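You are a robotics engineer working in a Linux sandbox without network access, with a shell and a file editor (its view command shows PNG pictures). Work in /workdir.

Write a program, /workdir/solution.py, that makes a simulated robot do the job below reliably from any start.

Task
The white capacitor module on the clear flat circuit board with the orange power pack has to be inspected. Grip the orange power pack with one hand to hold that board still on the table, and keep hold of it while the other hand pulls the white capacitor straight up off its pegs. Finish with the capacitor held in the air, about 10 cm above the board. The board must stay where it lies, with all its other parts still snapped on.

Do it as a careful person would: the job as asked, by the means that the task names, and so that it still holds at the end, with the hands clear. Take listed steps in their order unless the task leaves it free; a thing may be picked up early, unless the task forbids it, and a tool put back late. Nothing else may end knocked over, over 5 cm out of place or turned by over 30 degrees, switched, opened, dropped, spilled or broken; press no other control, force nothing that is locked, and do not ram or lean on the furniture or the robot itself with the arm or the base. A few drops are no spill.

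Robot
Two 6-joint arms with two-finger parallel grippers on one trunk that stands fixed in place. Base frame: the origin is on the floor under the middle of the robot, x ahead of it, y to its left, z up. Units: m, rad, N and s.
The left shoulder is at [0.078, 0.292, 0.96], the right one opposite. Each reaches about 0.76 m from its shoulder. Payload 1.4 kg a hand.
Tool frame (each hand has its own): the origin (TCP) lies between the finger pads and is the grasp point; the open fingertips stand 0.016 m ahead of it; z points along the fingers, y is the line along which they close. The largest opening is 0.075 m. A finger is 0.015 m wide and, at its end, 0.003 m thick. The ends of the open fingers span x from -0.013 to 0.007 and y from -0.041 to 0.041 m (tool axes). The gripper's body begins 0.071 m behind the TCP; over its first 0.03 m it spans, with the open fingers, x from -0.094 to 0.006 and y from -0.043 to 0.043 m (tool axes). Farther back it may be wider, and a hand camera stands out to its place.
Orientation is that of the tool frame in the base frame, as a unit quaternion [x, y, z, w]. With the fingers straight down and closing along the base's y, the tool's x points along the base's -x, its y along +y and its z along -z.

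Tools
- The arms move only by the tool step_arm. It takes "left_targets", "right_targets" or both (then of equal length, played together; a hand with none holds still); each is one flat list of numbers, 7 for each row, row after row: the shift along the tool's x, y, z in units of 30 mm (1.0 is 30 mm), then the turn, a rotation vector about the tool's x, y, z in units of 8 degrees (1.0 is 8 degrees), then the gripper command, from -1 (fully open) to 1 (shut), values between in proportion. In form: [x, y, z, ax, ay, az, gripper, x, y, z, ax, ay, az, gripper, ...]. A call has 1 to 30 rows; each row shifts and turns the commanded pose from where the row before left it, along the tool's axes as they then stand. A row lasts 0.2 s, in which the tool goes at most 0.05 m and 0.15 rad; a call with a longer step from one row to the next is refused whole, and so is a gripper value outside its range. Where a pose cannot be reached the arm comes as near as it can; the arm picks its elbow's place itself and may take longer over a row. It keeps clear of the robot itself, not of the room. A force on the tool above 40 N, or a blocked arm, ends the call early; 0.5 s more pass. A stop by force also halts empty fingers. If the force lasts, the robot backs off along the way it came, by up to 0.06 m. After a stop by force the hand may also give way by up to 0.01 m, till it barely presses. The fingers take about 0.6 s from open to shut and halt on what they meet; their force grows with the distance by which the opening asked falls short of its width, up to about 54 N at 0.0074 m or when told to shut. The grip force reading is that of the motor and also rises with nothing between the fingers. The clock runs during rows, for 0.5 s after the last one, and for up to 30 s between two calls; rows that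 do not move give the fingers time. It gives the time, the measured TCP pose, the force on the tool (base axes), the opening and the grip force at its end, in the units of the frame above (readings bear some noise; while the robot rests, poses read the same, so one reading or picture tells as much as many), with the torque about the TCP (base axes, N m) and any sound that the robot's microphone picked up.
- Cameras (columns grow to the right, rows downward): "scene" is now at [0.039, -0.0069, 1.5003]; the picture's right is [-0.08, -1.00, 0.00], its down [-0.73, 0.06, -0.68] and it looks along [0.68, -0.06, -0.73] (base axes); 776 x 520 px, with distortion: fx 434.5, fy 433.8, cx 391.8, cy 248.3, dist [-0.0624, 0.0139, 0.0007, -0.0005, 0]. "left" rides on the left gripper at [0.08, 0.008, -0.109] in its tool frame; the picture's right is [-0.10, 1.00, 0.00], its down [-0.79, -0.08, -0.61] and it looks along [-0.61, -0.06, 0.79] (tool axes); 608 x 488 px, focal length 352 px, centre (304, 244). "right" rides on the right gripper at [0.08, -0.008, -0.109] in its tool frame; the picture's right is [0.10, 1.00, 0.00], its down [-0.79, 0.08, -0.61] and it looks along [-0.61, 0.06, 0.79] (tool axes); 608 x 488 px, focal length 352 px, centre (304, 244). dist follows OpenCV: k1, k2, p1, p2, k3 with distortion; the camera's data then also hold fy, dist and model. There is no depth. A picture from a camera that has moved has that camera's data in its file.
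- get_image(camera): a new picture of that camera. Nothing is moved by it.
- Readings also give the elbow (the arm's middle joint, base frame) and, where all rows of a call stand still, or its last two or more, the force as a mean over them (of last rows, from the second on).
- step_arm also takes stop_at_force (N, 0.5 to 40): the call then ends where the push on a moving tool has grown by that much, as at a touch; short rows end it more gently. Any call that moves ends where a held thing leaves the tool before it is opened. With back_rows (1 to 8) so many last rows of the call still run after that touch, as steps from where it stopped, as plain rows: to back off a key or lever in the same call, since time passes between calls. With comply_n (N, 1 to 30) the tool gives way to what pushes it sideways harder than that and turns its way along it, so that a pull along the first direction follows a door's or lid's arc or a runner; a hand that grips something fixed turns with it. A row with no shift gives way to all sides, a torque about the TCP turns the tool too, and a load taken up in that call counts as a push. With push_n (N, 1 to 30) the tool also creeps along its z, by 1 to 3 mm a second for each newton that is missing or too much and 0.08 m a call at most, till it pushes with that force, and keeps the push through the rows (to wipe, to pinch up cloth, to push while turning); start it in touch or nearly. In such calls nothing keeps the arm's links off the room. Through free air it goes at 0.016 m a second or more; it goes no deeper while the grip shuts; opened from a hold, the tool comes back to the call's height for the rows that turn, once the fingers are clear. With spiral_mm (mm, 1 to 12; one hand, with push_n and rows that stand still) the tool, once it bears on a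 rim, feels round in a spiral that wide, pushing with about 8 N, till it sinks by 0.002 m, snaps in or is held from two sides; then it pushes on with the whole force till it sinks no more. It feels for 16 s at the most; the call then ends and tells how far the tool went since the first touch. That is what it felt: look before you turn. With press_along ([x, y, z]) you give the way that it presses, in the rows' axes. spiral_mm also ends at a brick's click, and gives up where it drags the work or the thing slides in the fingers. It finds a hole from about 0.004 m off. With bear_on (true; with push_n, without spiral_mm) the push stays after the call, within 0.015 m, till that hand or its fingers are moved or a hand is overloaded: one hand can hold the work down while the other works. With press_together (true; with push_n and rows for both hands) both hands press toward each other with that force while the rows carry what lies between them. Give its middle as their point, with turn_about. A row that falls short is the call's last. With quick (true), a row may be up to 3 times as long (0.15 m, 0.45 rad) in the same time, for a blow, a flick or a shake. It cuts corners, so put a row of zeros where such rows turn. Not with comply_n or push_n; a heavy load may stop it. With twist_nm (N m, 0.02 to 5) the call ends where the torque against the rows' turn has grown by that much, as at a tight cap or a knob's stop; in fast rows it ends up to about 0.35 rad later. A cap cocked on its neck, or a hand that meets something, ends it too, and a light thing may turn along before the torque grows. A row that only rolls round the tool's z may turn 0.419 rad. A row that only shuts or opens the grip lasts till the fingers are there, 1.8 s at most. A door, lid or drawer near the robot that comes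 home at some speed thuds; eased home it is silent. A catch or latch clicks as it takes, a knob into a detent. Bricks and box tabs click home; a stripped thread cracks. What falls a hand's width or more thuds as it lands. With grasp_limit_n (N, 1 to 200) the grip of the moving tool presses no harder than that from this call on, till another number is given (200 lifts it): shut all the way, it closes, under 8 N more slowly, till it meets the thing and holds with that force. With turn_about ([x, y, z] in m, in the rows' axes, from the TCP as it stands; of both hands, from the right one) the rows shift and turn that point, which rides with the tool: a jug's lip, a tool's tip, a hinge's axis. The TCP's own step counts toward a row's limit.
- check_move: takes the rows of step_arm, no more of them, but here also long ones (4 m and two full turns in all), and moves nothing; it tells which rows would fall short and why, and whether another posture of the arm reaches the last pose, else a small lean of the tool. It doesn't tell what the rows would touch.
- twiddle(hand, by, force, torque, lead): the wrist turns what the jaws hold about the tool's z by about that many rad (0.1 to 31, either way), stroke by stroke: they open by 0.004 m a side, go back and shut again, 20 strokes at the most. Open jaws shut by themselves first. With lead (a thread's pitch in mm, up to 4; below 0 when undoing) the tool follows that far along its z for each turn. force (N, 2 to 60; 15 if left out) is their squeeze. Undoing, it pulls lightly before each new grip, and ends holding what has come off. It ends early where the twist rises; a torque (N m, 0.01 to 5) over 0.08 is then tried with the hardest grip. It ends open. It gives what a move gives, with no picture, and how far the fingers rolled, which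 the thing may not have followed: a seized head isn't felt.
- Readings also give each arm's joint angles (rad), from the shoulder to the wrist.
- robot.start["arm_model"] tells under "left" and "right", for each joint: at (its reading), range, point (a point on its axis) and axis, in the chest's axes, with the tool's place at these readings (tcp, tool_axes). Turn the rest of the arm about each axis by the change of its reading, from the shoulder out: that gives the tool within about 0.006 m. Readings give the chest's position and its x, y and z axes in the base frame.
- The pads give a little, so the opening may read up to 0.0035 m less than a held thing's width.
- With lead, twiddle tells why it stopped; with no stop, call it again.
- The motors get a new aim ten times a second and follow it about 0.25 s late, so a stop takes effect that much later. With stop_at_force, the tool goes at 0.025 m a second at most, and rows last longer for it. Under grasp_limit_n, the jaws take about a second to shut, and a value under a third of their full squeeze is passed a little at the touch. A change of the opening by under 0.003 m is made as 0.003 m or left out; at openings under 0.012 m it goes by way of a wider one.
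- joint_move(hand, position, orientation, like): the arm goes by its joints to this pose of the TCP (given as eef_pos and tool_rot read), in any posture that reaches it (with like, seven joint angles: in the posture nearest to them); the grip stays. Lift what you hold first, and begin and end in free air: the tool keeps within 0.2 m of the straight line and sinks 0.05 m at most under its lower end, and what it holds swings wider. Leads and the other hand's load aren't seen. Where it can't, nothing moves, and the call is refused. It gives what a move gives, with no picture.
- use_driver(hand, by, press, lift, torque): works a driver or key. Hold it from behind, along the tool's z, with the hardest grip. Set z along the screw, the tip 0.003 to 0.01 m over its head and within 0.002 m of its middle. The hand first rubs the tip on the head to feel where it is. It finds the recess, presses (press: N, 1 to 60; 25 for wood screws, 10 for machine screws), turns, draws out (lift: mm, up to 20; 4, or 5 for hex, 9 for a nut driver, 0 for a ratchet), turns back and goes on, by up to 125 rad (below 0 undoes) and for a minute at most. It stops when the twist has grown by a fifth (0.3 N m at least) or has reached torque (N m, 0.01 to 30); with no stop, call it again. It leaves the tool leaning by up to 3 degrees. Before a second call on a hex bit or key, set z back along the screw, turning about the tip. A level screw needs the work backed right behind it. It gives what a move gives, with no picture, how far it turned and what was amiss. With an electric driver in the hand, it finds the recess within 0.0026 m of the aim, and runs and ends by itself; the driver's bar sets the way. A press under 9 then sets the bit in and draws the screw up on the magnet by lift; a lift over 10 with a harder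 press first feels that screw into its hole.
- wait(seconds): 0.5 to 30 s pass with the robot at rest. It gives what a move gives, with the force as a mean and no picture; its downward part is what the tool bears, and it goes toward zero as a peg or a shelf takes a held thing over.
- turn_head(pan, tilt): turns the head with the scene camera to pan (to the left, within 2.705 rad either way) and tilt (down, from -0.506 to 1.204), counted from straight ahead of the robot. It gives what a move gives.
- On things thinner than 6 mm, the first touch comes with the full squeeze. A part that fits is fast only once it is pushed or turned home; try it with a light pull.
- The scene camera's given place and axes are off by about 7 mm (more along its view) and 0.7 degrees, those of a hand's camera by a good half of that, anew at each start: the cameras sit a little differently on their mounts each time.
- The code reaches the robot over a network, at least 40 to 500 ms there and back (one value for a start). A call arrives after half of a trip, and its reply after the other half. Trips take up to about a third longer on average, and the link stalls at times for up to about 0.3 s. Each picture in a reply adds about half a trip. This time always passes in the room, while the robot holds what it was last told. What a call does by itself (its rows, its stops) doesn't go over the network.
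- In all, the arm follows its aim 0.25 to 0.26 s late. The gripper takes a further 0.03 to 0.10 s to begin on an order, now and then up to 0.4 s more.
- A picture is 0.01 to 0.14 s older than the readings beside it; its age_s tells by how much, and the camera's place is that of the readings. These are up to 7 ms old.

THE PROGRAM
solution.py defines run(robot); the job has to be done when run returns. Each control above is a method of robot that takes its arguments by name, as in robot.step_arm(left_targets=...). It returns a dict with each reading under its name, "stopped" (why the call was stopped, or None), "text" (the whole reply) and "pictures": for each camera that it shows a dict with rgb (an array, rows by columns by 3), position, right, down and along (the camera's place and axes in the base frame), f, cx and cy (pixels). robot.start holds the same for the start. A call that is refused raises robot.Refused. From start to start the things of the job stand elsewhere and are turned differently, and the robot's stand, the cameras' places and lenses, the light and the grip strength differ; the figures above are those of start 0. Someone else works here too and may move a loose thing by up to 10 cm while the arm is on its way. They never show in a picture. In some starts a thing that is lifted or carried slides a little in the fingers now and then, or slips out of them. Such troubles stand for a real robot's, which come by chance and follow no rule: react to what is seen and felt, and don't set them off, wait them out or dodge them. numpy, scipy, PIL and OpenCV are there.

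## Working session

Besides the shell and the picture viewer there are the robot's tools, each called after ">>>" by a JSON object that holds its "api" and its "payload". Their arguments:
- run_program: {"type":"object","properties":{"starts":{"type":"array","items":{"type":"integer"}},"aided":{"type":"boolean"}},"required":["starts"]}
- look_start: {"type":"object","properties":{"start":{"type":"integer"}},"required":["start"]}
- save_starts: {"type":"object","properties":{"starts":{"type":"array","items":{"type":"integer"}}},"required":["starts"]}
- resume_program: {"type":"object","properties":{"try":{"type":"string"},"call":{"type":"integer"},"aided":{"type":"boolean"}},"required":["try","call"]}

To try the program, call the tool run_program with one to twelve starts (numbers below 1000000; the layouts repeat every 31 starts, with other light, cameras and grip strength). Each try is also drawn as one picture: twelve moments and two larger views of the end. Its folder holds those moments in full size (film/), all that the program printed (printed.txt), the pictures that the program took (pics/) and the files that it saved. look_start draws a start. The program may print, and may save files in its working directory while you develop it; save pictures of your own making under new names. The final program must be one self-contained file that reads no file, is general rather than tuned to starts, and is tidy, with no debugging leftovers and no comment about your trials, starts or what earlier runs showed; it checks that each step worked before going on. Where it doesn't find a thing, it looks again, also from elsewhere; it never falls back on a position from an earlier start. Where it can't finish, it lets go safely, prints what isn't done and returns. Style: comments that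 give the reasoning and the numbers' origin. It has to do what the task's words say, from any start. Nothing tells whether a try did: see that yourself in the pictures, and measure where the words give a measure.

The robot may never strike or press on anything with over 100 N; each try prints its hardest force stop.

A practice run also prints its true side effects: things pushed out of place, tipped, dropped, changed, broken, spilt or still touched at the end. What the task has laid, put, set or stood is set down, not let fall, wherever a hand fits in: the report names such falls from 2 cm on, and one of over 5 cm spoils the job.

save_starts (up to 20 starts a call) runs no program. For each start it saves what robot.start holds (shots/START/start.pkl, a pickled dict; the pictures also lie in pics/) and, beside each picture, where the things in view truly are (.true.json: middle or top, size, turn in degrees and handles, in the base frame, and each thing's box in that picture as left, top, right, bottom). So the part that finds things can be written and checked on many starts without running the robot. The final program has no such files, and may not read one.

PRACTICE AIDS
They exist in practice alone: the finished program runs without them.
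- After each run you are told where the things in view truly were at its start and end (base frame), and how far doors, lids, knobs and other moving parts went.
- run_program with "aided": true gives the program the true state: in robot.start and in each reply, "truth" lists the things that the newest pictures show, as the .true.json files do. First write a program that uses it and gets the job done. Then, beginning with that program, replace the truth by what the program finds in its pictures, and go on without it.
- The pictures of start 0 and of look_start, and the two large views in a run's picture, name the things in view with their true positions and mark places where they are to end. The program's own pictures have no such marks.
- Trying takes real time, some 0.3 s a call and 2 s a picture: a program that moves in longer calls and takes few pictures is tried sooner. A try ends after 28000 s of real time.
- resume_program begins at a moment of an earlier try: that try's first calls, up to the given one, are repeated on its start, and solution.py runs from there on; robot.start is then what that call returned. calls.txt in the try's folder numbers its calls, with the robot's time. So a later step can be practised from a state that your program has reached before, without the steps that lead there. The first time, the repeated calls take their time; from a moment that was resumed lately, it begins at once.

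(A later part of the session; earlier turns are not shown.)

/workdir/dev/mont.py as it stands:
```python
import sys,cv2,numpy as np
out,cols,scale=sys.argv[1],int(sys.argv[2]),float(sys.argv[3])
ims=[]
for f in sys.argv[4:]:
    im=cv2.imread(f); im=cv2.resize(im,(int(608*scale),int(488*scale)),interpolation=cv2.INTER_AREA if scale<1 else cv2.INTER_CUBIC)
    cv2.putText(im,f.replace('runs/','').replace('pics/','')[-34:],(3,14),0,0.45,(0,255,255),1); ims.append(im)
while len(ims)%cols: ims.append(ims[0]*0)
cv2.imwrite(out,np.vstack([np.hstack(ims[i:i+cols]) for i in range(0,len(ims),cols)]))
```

```bash
cd /workdir; R=runs/004_start4/pics; ls $R/*.png | tr '\n' ' '; head -6 runs/004_start4/printed.txt | cut -c1-200;  python3 dev/mont.py m.png 3 1 $(ls $R/*right.png | sed -n 2,10p); python3 dev/mont.py m2.png 3 1 $(ls $R/*.png | tail -9)
```

```text
runs/004_start4/pics/000_left.png runs/004_start4/pics/000_right.png runs/004_start4/pics/000_scene.png runs/004_start4/pics/002_left.png runs/004_start4/pics/004_right.png runs/004_start4/pics/007_right.png runs/004_start4/pics/009_right.png runs/004_start4/pics/011_right.png runs/004_start4/pics/013_right.png runs/004_start4/pics/016_right.png runs/004_start4/pics/018_right.png runs/004_start4/pics/021_right.png runs/004_start4/pics/023_right.png runs/004_start4/pics/025_right.png runs/004_start4/pics/028_right.png runs/004_start4/pics/030_left.png runs/004_start4/pics/032_left.png runs/004_start4/pics/035_left.png runs/004_start4/pics/036_scene.png runs/004_start4/pics/038_left.png runs/004_start4/pics/039_right.png runs/004_start4/pics/041_left.png runs/004_start4/pics/042_right.png 1 left cmd [0.3776 0.1537 0.96  ] err mm [-1.4267 -3.3365  3.5   ] rot [-0.6574 -0.2746 -0.5799] F [2.7, -1.4, 2.4] gap 0.075 0.0 q [0.438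, 0.236, 0.0, 1.609, 1.1, 1.745, 0.761] None [] t 1.4
3 right cmd [ 0.4385 -0.1306  0.9   ] err mm [-2.6408 -3.9242  4.2   ] rot [0.1262 0.2557 0.2612] F [-7.3, -4.2, -1.3] gap 0.075 0.1 q [0.415, 0.408, 0.0, 1.63, 0.757, 1.588, 0.059] None [] t 4.1
5 right cmd [ 0.4385 -0.1306  0.84  ] err mm [-0.0408 -1.6242  6.5   ] rot [ 0.4304 -0.1692  0.3062] F [0.8, 0.3, 1.4] gap 0.075 0.0 q [0.417, 0.485, 0.0, 1.763, 0.539, 1.588, 0.061] None [] t 5.2
7 right cmd [ 0.4385 -0.1306  0.84  ] err mm [-1.0408 -1.1242 -4.    ] rot [-0.1542  0.9597 -0.1668] F [3.7, 1.0, -1.9] gap 0.075 0.1 q [0.436, 0.29, 0.0, 2.281, -0.197, 1.628, 0.066] None [] t 6.6
9 right cmd [ 0.4959 -0.1097  0.89  ] err mm [-2.1621  1.5125  2.8   ] rot [-0.0435 -0.7317  0.2141] F [-11.3, -4.7, -1.9] gap 0.075 0.1 q [0.421, 0.654, 0.0, 1.3, 0.826, 1.6, 0.061] None [] t 8.1
11 right cmd [ 0.4959 -0.1097  0.9   ] err mm [ 0.0379 -0.8875  3.9   ] rot [ 0.3836 -0.407   0.2069] F [-0.5, -1.8, -0.6] gap 0.075 0.0 q [0.433, 0.707, 0.0, 1.162, 1.011, 1.813, 0.749] None [] t 10.
```

View /workdir/m.png

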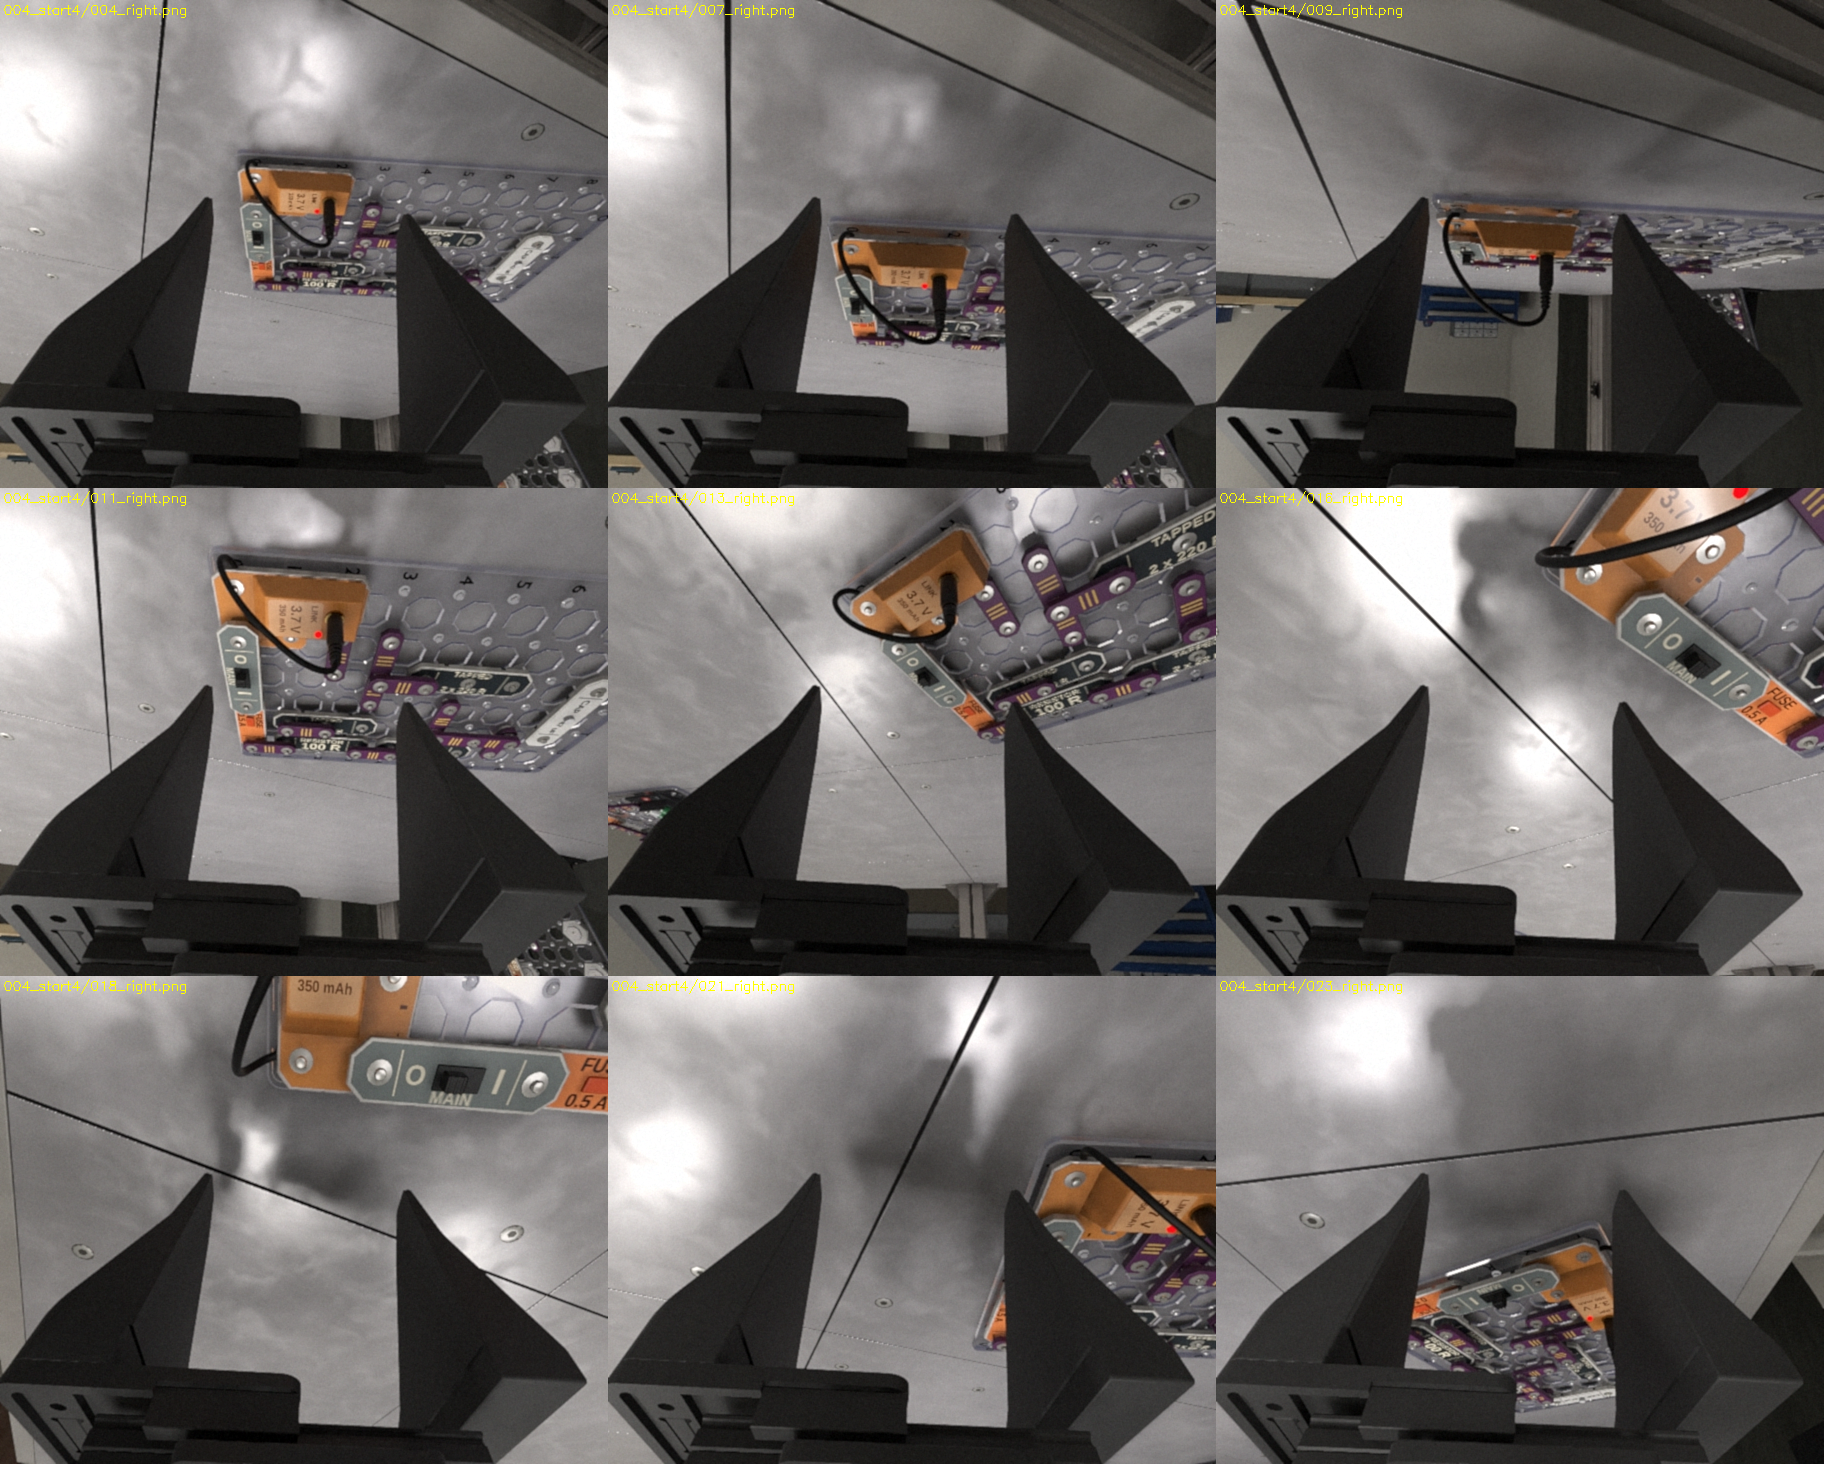

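View /workdir/m2.png

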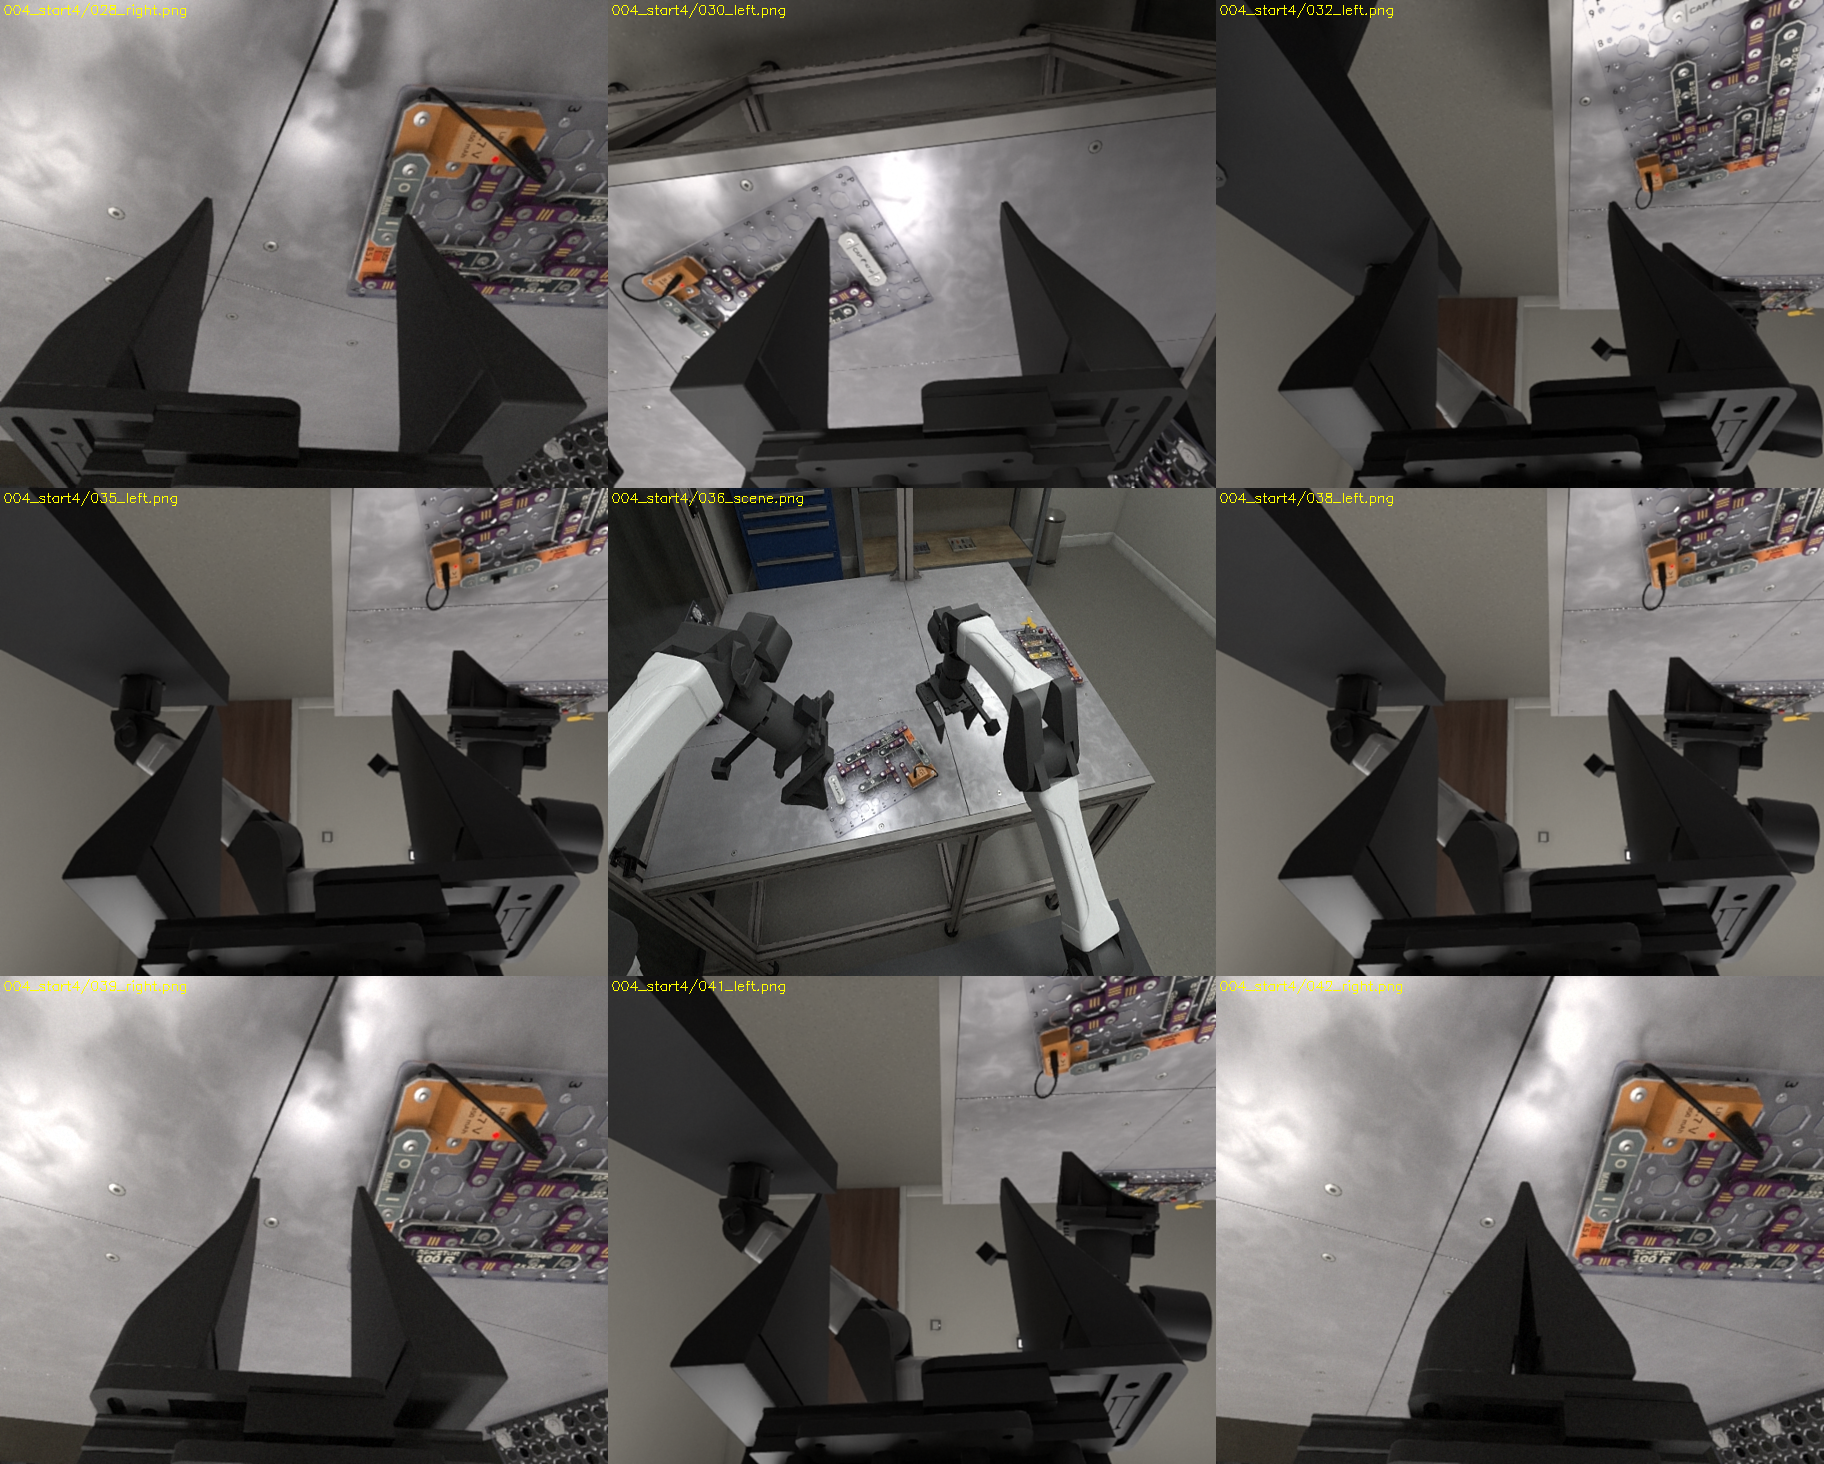

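```bash
cd /workdir; python3 -c "
import cv2,numpy as np
R='runs/004_start4/pics/'
a=cv2.imread(R+'038_left.png')[150:310,360:600]; b=cv2.imread(R+'009_right.png')[180:340,190:430]; c=cv2.imread(R+'036_scene.png')[200:360,110:350]; d=cv2.imread(R+'007_right.png')[200:360,190:430]
g=lambda x:(255*(x/255.)**0.55).astype(np.uint8)
f=lambda x:cv2.resize(g(x),None,fx=3.5,fy=3.5,interpolation=cv2.INTER_CUBIC)
cv2.imwrite('m.png',np.vstack([np.hstack([f(a),f(b)]),np.hstack([f(c),f(d)])]))"
```

```text
(no output)
```

View /workdir/m.png

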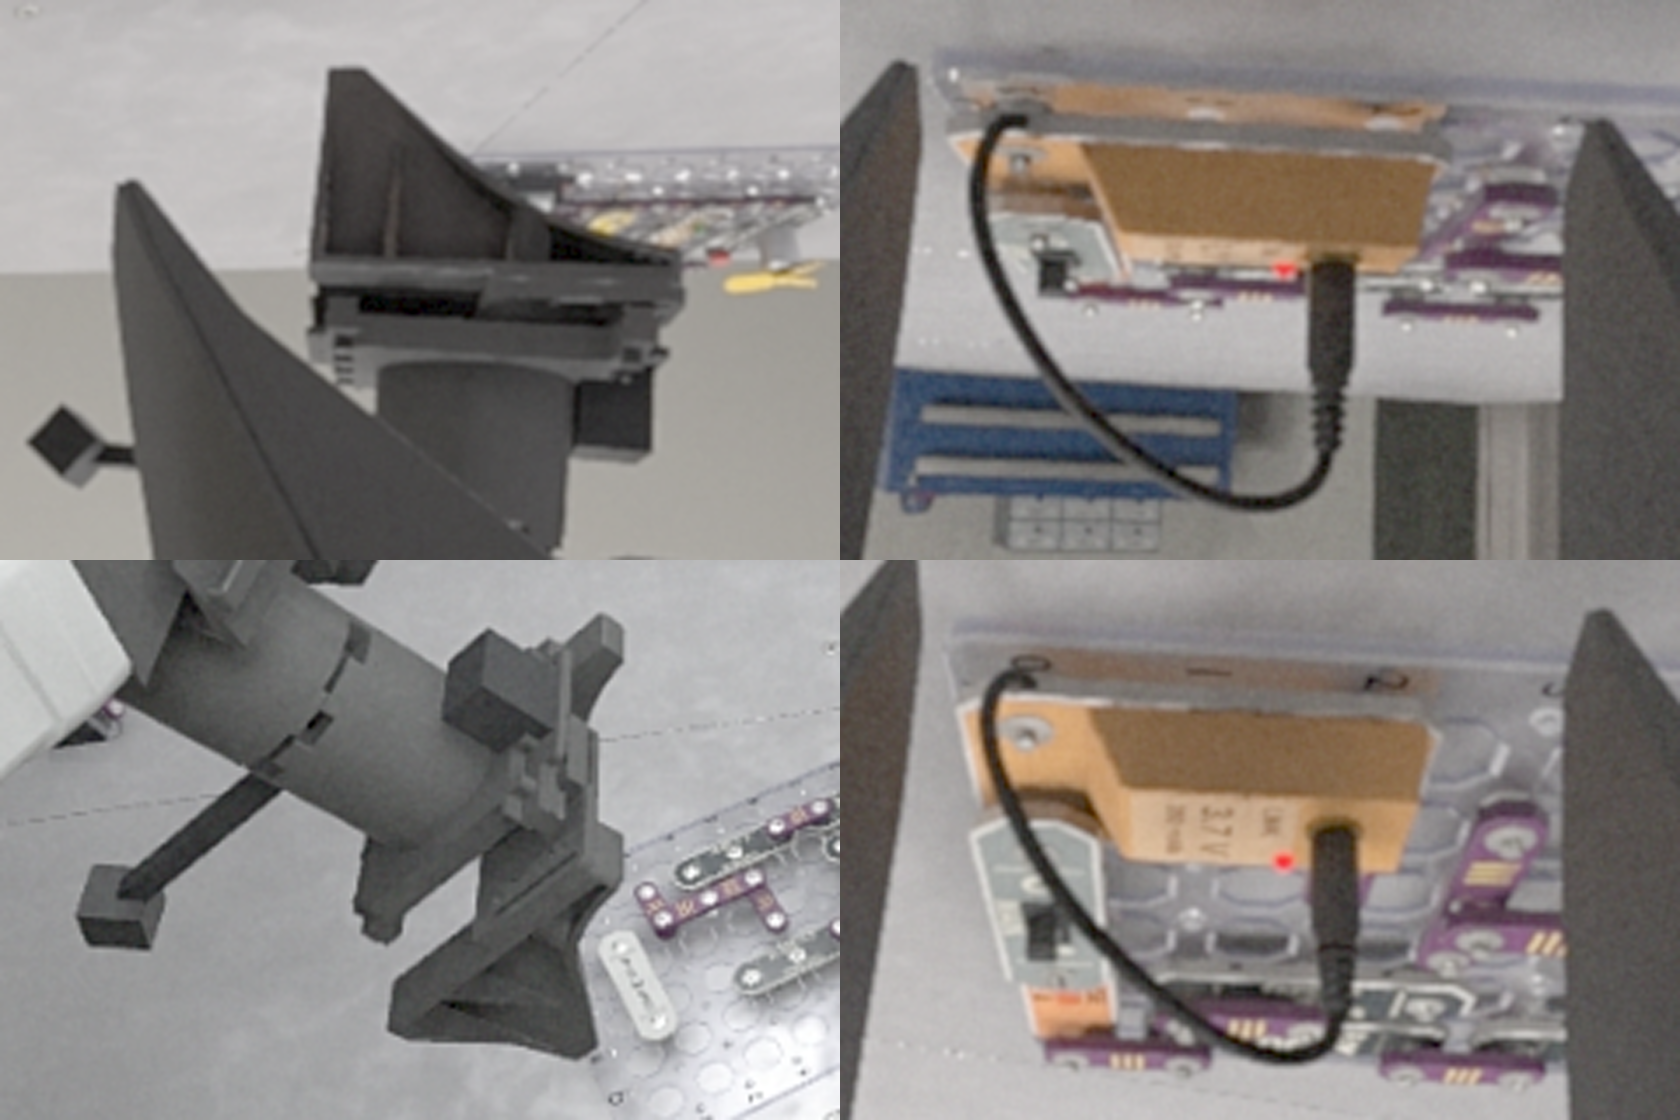

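```bash
cd /workdir; cat > dev/mount.py <<'E'
exec(open('dev/base.py').read())
tiles=[]
for s in range(0,31,2):
    st=pickle.load(open(f'shots/{s}/start.pkl','rb'))
    row=[]
    for h in('left','right'):
        c=st['pictures'][h]; R=Rot.from_quat(st[h+'_tool_rot']).as_matrix(); p=np.array(st[h+'_eef_pos'])
        Rc=R.T@np.c_[c['right'],c['down'],c['along']]; pc=R.T@(c['position']-p)
        print(s,h,pc*1e3,Rc[:,2],Rc[:,0],c['f'],c['cx'],c['cy'],c.get('dist'),c['rgb'].shape,st[h+'_finger_gap'])
        im=cv2.resize(c['rgb'][...,::-1],None,fx=2,fy=2,interpolation=cv2.INTER_CUBIC)
        im=(255*(im/255.)**0.6).astype(np.uint8)
        for sy in(-1,1):
            for x in (0.007,-0.003):
                X=Rc.T@(np.array([x,sy*0.0375,0.016])-pc); u=X[:2]/X[2]*c['f']+[c['cx'],c['cy']]
                cv2.circle(im,tuple(np.round(u*2).astype(int)),2,(0,0,255) if x>0 else (0,255,0),-1)
            row.append(im[340:480,360+(sy+1)*190:500+(sy+1)*190])
    tiles.append(np.hstack(row))
cv2.imwrite('m.png',np.hstack([np.vstack(tiles[:8]),np.vstack(tiles[8:])]))
E
python3 dev/mount.py
```

```text
0 left [  80.0441    7.7569 -109.2283] [-0.6086 -0.0582  0.7914] [-0.0967  0.9953 -0.0013] 352.1 304.0 244.0 None (488, 608, 3) 0.0749
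0 right [  80.8507   -8.5143 -109.0839] [-0.6089  0.0597  0.791 ] [ 0.0973  0.9953 -0.0002] 352.1 304.0 244.0 None (488, 608, 3) 0.0749
2 left [  80.2308    7.2244 -109.1463] [-0.6089 -0.0586  0.791 ] [-0.0968  0.9953 -0.0008] 352.1 304.0 244.0 None (488, 608, 3) 0.0749
2 right [  80.8668   -9.0131 -108.9169] [-0.6099  0.0581  0.7905] [0.0959 0.9954 0.0009] 352.1 304.0 244.0 None (488, 608, 3) 0.0749
4 left [  79.6291    7.517  -109.2187] [-0.6099 -0.0589  0.7903] [-0.097   0.9953 -0.0007] 352.1 304.0 244.0 None (488, 608, 3) 0.075
4 right [  79.1205   -8.2646 -108.694 ] [-0.6112  0.0603  0.7891] [ 0.0977  0.9953 -0.0005] 352.1 304.0 244.0 None (488, 608, 3) 0.075
6 left [  79.9352    8.2056 -109.3704] [-0.609  -0.0609  0.7909] [-0.0977  0.9952  0.0015] 352.1 304.0 244.0 None (488, 608, 3) 0.075
6 right [  79.8663   -6.9265 -109.0259] [-0.6104  0.0599  0.7898] [ 0.0965  0.9953 -0.0008] 352.1 304.0 244.0 None (488, 608, 3) 0.075
8 left [  80.165     8.039  -108.7829] [-0.6104 -0.0582  0.79  ] [-0.0969  0.9953 -0.0016] 352.1 304.0 244.0 None (488, 608, 3) 0.075
8 right [  79.7877   -6.8671 -108.9264] [-0.6101  0.0608  0.7899] [ 0.0977  0.9953 -0.0012] 352.1 304.0 244.0 None (488, 608, 3) 0.075
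10 left [  79.9158    7.4866 -108.9474] [-0.6101 -0.0589  0.7902] [-0.0973  0.9953 -0.001 ] 352.1 304.0 244.0 None (488, 608, 3) 0.075
10 right [  79.6903   -8.9147 -108.7976] [-0.6094  0.0605  0.7907] [ 0.0985  0.9952 -0.0003] 352.1 304.0 244.0 None (488, 608, 3) 0.075
12 left [  80.1778    7.831  -109.0369] [-0.6101 -0.059   0.7902] [-0.0974  0.9952 -0.0009] 352.1 304.0 244.0 None (488, 608, 3) 0.0752
12 right [  79.9672   -8.9115 -109.1179] [-0.6093  0.0592  0.7908] [0.0974 0.9953 0.0003] 352.1 304.0 244.0 None (488, 608, 3) 0.0752
14 left [  79.8803    7.9478 -109.4061] [-0.6092 -0.0591  0.7908] [-0.0969  0.9952 -0.0002] 352.1 304.0 244.0 None (488, 608, 3) 0.0749
14 right [  80.7543   -8.5961 -108.5242] [-0.6116  0.0595  0.7889] [0.0978 0.9952 0.0007] 352.1 304.0 244.0 None (488, 608, 3) 0.0749
16 left [  80.2992    8.1852 -109.1124] [-0.6085 -0.0619  0.791 ] [-0.0987  0.9951  0.002 ] 352.1 304.0 244.0 None (488, 608, 3) 0.075
16 right [  80.5416   -6.8327 -108.7681] [-0.6093  0.0575  0.7908] [0.0963 0.9954 0.0018] 352.1 304.0 244.0 None (488, 608, 3) 0.075
18 left [  80.4344    8.0053 -109.1688] [-0.6102 -0.0589  0.7901] [-0.0973  0.9952 -0.001 ] 352.1 304.0 244.0 None (488, 608, 3) 0.075
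18 right [  80.6731   -8.5105 -108.9338] [-0.6096  0.0616  0.7903] [ 0.098   0.9952 -0.002 ] 352.1 304.0 244.0 None (488, 608, 3) 0.075
20 left [  80.218     7.754  -108.8952] [-0.6099 -0.0594  0.7902] [-0.0978  0.9952 -0.0006] 352.1 304.0 244.0 None (488, 608, 3) 0.075
20 right [  80.1932   -7.0961 -109.0073] [-0.6091  0.0603  0.7908] [ 0.0976  0.9953 -0.0007] 352.1 304.0 244.0 None (488, 608, 3) 0.075
22 left [  80.2858    7.648  -108.8464] [-0.6105 -0.0607  0.7898] [-0.0972  0.9952  0.0014] 352.1 304.0 244.0 None (488, 608, 3) 0.075
22 right [  80.037    -8.9602 -108.4897] [-0.6092  0.0588  0.7909] [0.098  0.9953 0.0016] 352.1 304.0 244.0 None (488, 608, 3) 0.075
24 left [  79.7581    7.6613 -109.4549] [-0.608  -0.0584  0.7917] [-0.0975  0.9952 -0.0015] 352.1 304.0 244.0 None (488, 608, 3) 0.0749
24 right [  79.1711   -8.2557 -108.7134] [-0.6103  0.058   0.7901] [0.0966 0.9954 0.0015] 352.1 304.0 244.0 None (488, 608, 3) 0.0749
26 left [  79.8523    7.9079 -109.1086] [-0.6083 -0.0607  0.7914] [-0.0964  0.9952  0.0021] 352.1 304.0 244.0 None (488, 608, 3) 0.075
26 right [  79.1641   -8.1989 -108.9202] [-0.6083  0.0593  0.7915] [0.0978 0.9951 0.0006] 352.1 304.0 244.0 None (488, 608, 3) 0.075
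28 left [  80.0655    8.0063 -109.1099] [-0.6077 -0.0618  0.7917] [-0.0993  0.995   0.0014] 352.1 304.0 244.0 None (488, 608, 3) 0.075
28 right [  79.4916   -8.4873 -109.0917] [-0.6079  0.0608  0.7916] [ 0.0981  0.9952 -0.0012] 352.1 304.0 244.0 None (488, 608, 3) 0.075
30 left [  80.0472    7.4217 -109.3181] [-0.6092 -0.0599  0.7908] [-0.0976  0.9952  0.0002] 352.1 304.0 244.0 None (488, 608, 3) 0.075
30 right [  79.7023   -9.1247 -108.6822] [-0.6088  0.0613  0.7909] [ 0.0988  0.9951 -0.0012] 352.1 304.0 244.0 None (488, 608, 3) 0.075
```

View /workdir/m.png

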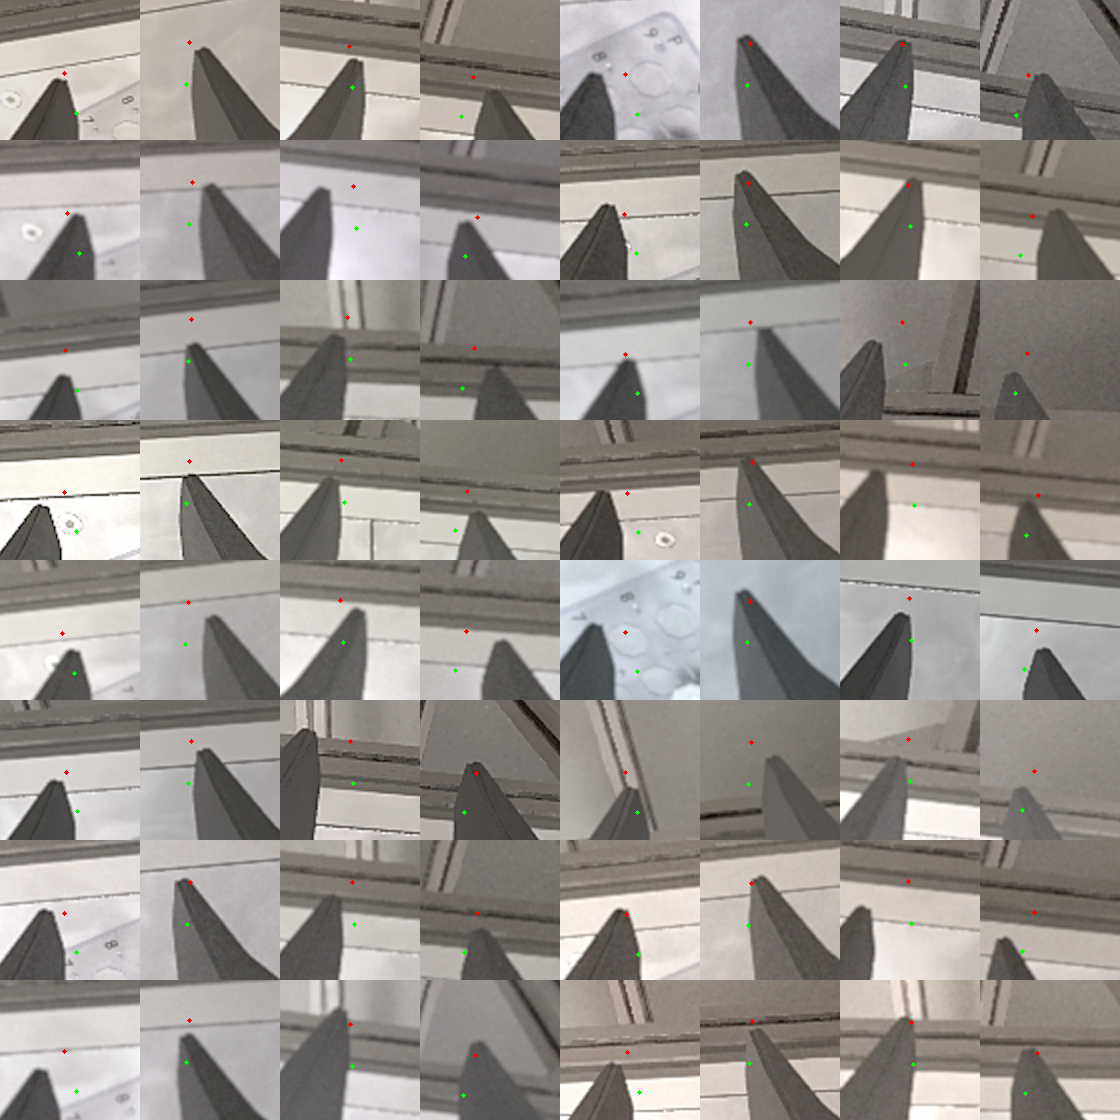

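```bash
cd /workdir; cat > dev/vis0.py <<'E'
import numpy as np, cv2
from scipy.optimize import least_squares
from scipy.spatial.transform import Rotation as Rot
PITCH=0.028
FOOT={1:0.005,2:0.012}; THICK=0.0065
PURPLE,ORANGE,GOLD,STEEL,WHITE,SLATE,SAGE,BLACK,GREY=(95,40,88),(200,120,55),(215,170,100),(185,185,185),(205,203,195),(50,56,56),(125,135,130),(30,28,28),(135,135,142)
PARTS=[ # colour, layer, first stud, last stud
 (WHITE,1,(-1,3.5),(1,3.5)),
 (SLATE,1,(-1,-.5),(-1,1.5)),(SLATE,1,(2,-.5),(2,1.5)),(SLATE,1,(1,-3.5),(1,-1.5)),(SLATE,1,(2,-3.5),(2,-1.5)),
 (ORANGE,1,(0,-4.5),(2,-4.5)),
 (PURPLE,1,(1,2.5),(2,2.5)),(PURPLE,1,(0,.5),(1,.5)),(PURPLE,1,(-2,-1.5),(0,-1.5)),(PURPLE,1,(-2,-2.5),(-1,-2.5)),
 (PURPLE,2,(1,.5),(1,2.5)),(PURPLE,2,(-1,-1.5),(-1,-.5)),(PURPLE,2,(2,-1.5),(2,-.5)),(PURPLE,2,(1,-3.5),(1,-2.5)),(PURPLE,2,(2,-4.5),(2,-3.5)),
 (SAGE,2,(-2,-4.5),(0,-4.5))]
def at(xy,w): return np.c_[xy,np.full(len(xy),w)]
def bar(a,b,half,cut):
    d=(b-a)/np.linalg.norm(b-a); n=np.array([-d[1],d[0]]); k=half-cut
    return np.array([b+d*k-n*half,b+d*half-n*k,b+d*half+n*k,b+d*k+n*half,a-d*k+n*half,a-d*half+n*k,a-d*half-n*k,a-d*k-n*half])
def disc(c,r):
    t=np.arange(12)*np.pi/6; return c+r*np.c_[np.cos(t),np.sin(t)]
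def box(u0,u1,v0,v1): return np.array([[u0,v0],[u1,v0],[u1,v1],[u0,v1]])
def build():
    faces=[];marks=[]
    def solid(lo,hi,side,top):
        for i in range(len(lo)):
            j=(i+1)%len(lo); faces.append((np.array([lo[i],lo[j],hi[j],hi[i]]),side))
        faces.append((hi,top))
    def stud(c,w):
        faces.append((at(disc(c,.0046),w+.0003),STEEL)); solid(at(disc(c,.002)[::2],w),at(disc(c,.002)[::2],w+.003),STEEL,STEEL); marks.append([*c,w])
    top=FOOT[1]+THICK
    plate=np.array([[-.0932,-.1366],[-.0462,-.1366],[-.0462,-.088],[-.064,-.088],[-.064,-.0596],[-.0932,-.0596]])
    solid(at(plate,FOOT[1]),at(plate,top),GREY,ORANGE)
    for c in [(-3,-4.5),(-2,-3.5)]: stud(np.array(c)*PITCH,top)
    for colour,layer,a,b in PARTS:
        a,b=np.array(a)*PITCH,np.array(b)*PITCH; n=int(round(np.linalg.norm(b-a)/PITCH)); d=(b-a)/n
        w=FOOT[layer]+THICK
        if colour==PURPLE:
            o=bar(a,b,.0067,.0035); solid(at(o,FOOT[layer]),at(o,w),PURPLE,PURPLE)
            e=d/PITCH; f=np.array([-e[1],e[0]])
            for i in range(n):
                m=a+d*(i+.5); marks.append([*m,w])
                for k in(-1,0,1):
                    faces.append((at(m+box(-.0006,.0006,-.0042,.0042)@np.array([e,f])+e*k*.0028,w),GOLD))
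            for i in range(n+1): stud(a+d*i,w)
        else:
            o=bar(a,b,.011,.006); solid(at(o,FOOT[layer]),at(o,w),GREY,WHITE)
            faces.append((at(bar(a,b,.0098,.0053),w),colour))
            stud(a,w);stud(b,w)
    solid(at(box(-.092,-.064,-.114,-.061),top),at(box(-.089,-.067,-.110,-.064),.027),ORANGE,ORANGE)
    c=np.array([-.079,-.073]); solid(at(disc(c,.0038),.027),at(disc(c,.003),.054),BLACK,BLACK)
    return faces,np.array(marks)
FACES,MARKS=build()
VERTS=np.vstack([f for f,_ in FACES]); ENDS=np.cumsum([len(f) for f,_ in FACES])
def project(P,R,t,cam):
    X=P@R.T+t; return X[:,:2]/np.maximum(X[:,2:],1e-3)*cam['f']+[cam['cx'],cam['cy']]
def render(R,t,cam):
    h,w=cam['rgb'].shape[:2]; im=np.empty((2*h,2*w,3),np.uint8); im[:]=GREY
    px=np.round(np.clip(project(VERTS,R,t,cam)*2+.5,-8000,8000)*16).astype(np.int32)
    for q,(f,c) in zip(np.split(px,ENDS[:-1]),FACES):
        if cv2.contourArea(q,True)<0: cv2.fillPoly(im,[q],c,shift=4)
    return cv2.resize(im,(w,h),interpolation=cv2.INTER_AREA)
def feats(rgb,blur=0.8):
    L=np.log(cv2.GaussianBlur(rgb.astype(np.float32),(0,0),blur)+12)
    return np.dstack([L[...,0]-L[...,1],L[...,2]-L[...,1],0.35*L.mean(2)])
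def match(F,R,t,cam,reach):
    S=feats(render(R,t,cam)); px=project(MARKS,R,t,cam); z=(MARKS@R.T+t)[:,2]; out=[]
    H,W=F.shape[:2]
    for i,(p,d) in enumerate(zip(px,z)):
        if d<0.03: continue
        r=int(np.clip(cam['f']*(0.009 if reach<8 else 0.016)/d,6,36)); x,y=np.round(p).astype(int)
        if not(r<=x<W-r and r<=y<H-r): continue
        x0,y0=max(x-r-reach,0),max(y-r-reach,0)
        m=cv2.matchTemplate(F[y0:y+r+reach+1,x0:x+r+reach+1],S[y-r:y+r+1,x-r:x+r+1],cv2.TM_CCOEFF_NORMED)
        _,s,_,(a,b)=cv2.minMaxLoc(m)
        if s<0.5 or not(0<a<m.shape[1]-1 and 0<b<m.shape[0]-1): continue
        sub=lambda l,c,r_:(l-r_)/(2*(l-2*c+r_)-1e-9)
        out.append([i,p[0]+x0+a+r-x+sub(*m[b,a-1:a+2]),p[1]+y0+b+r-y+sub(*m[b-1:b+2,a]),s])
    return np.array(out).reshape(-1,4)
def refine(cam,R,t,reaches=(30,16,6,3,3)):
    F=feats(cam['rgb']); R0=R
    for reach in reaches:
        M=match(F,R,t,cam,reach)
        if len(M)<5: return R,t,M,np.zeros(0)
        P=MARKS[M[:,0].astype(int)]
        def res(x):
            Rn=cv2.Rodrigues(x[:3])[0]@R0
            return np.r_[((project(P,Rn,x[3:],cam)-M[:,1:3])*M[:,3:]**2).ravel(),x[:3]/0.1*sc]
        x=np.r_[cv2.Rodrigues(R@R0.T)[0].ravel(),t]
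        for sc in (max(reach/3,.6),max(reach/12,.4)):
            x=least_squares(res,x,loss='cauchy',f_scale=sc,x_scale=[1,1,1,.2,.2,.2]).x
        R,t=cv2.Rodrigues(x[:3])[0]@R0,x[3:]
    return R,t,M,np.linalg.norm(project(P,R,t,cam)-M[:,1:3],axis=1)
E
cat > dev/t1.py <<'E'
exec(open('dev/base.py').read()); exec(open('dev/vis0.py').read())
import time
Rz=Rot.from_euler('z',20,degrees=True).as_matrix()
out=[]
for run,B in(('003_start0',[.54,.05,.8]),('004_start4',[.54,0,.8])):
  L=pickle.load(open(f'runs/{run}/log.pkl','rb'))
  for i,r in enumerate(L):
    if 'left_eef_pos' in r: last=r
    for h,c in r['pictures'].items():
        if h=='scene' or i==0: continue
        A=np.array([c['right'],c['down'],c['along']]); R0=A@Rz; t0=A@(np.array(B)-c['position'])
        t1=time.time(); R,t,M,e=refine(c,R0,t0)
        # true camera pose in base
        Rc=Rz@R.T; pc=np.array(B)-Rc@t
        E=Rc@A; tcp=pc+E@(np.array(last[h+'_eef_pos'])-c['position'])
        print(run,i,h,len(M),(e<1.2).sum(),np.median(e).round(2) if len(e) else 0,'rot err',np.degrees(Rot.from_matrix(E).as_rotvec()),'tcp err',(tcp-last[h+'_eef_pos'])*1e3,round(time.time()-t1,2))
        out.append((run,i,h,c,R,t,M,e))
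pickle.dump(out,open('dev/poses.pkl','wb'))
ims=[]
for k in(1,4,5):
    run,i,h,c,R,t,M,e=out[k]; im=c['rgb'][...,::-1].copy()
    for m,x in zip(M,e): cv2.circle(im,(int(m[1]),int(m[2])),2,(0,255,0) if x<1.2 else (0,0,255),-1)
    ims.append(np.vstack([im,render(R,t,c)[...,::-1]]))
cv2.imwrite('m.png',np.hstack(ims))
E
python3 dev/t1.py
```

```text
003_start0 5 left 38 37 0.4 rot err [ 3.8024  0.0182 -2.8034] tcp err [ 1.4259 -0.123  -0.7486] 0.26
003_start0 7 left 23 22 0.51 rot err [ 4.2175 -0.1863 -2.6325] tcp err [-0.0142 -1.0208 -1.243 ] 0.21
003_start0 9 left 17 15 0.51 rot err [ 3.9936  0.1601 -2.7152] tcp err [ 0.2517 -0.7101 -1.0592] 0.18
003_start0 12 right 43 39 0.34 rot err [-1.1659  0.7681  3.0002] tcp err [ 2.2054 -4.6121 -1.9789] 0.23
003_start0 14 right 42 37 0.45 rot err [-1.2082  0.7598  3.1283] tcp err [ 0.6075 -3.4297 -2.9337] 0.25
003_start0 16 right 28 27 0.4 rot err [-0.8438  0.994   3.2025] tcp err [-4.4446 -1.8271 -3.3521] 0.23
003_start0 20 right 38 36 0.25 rot err [-0.8858  0.1737  2.7971] tcp err [ 4.2641  5.2047 -2.0833] 0.23
004_start4 2 left 3 0 0 rot err [-0.7603 -1.3633  4.1206] tcp err [ 75.7683 -61.6099 -72.2698] 0.12
004_start4 4 right 28 26 0.4 rot err [-0.5292  2.838  -1.8967] tcp err [ 3.5037 -3.9404 -4.6497] 0.23
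004_start4 6 right 21 19 0.37 rot err [-0.4045  2.5238 -2.1606] tcp err [ 2.7556 -4.0893 -6.0985] 0.24
004_start4 8 right 22 11 1.2 rot err [-0.3992  2.1823 -2.3216] tcp err [ 2.2867 -3.4102 -7.397 ] 0.25
004_start4 10 right 39 34 0.62 rot err [-0.4518  2.6004 -2.0894] tcp err [ 2.8053 -2.4792 -6.5937] 0.25
004_start4 12 right 29 26 0.37 rot err [-0.3163  2.1499 -2.3119] tcp err [ 3.9834 -6.3372 -6.9741] 0.27
004_start4 14 right 4 0 0 rot err [0. 0. 0.] tcp err [-0.0103 -0.0234 -0.0276] 0.05
004_start4 16 right 4 0 0 rot err [0. 0. 0.] tcp err [-0.0094  0.0309 -0.    ] 0.05
004_start4 18 right 8 7 0.38 rot err [ 0.5092  2.1091 -2.5139] tcp err [  1.6717  -0.4524 -12.1096] 0.27
004_start4 20 right 38 28 0.51 rot err [-0.7541  1.9009 -2.1079] tcp err [-0.6218 -0.3266 -8.6382] 0.32
004_start4 22 right 21 15 0.62 rot err [-0.4029  1.666  -1.6167] tcp err [-2.6781  3.19   -8.3693] 0.27
004_start4 24 right 33 27 0.65 rot err [-0.3049  2.1887 -2.0433] tcp err [ 1.2199  1.0604 -8.3151] 0.23
004_start4 26 left 19 19 0.44 rot err [ 0.5744  3.6937 -2.0266] tcp err [-3.8193 15.2678 -3.0901] 0.22
004_start4 28 left 39 39 0.21 rot err [ 1.2034  3.9014 -1.4383] tcp err [ 0.5505 14.7856 -7.5799] 0.23
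004_start4 30 left 0 0 0 rot err [-0. -0.  0.] tcp err [ 0.0204 -0.0186  0.0167] 0.04
004_start4 33 left 0 0 0 rot err [-0. -0.  0.] tcp err [ 0.0157 -0.0207  0.0252] 0.03
004_start4 34 right 32 28 0.46 rot err [-0.3086  2.1394 -2.0582] tcp err [ 1.2775  1.1715 -8.3805] 0.3
004_start4 36 left 1 0 0 rot err [ 0. -0.  0.] tcp err [0.0125 0.0024 0.0182] 0.05
004_start4 37 right 38 34 0.39 rot err [-0.368   2.1887 -2.0653] tcp err [ 1.2868  1.2212 -8.0923] 0.32
```

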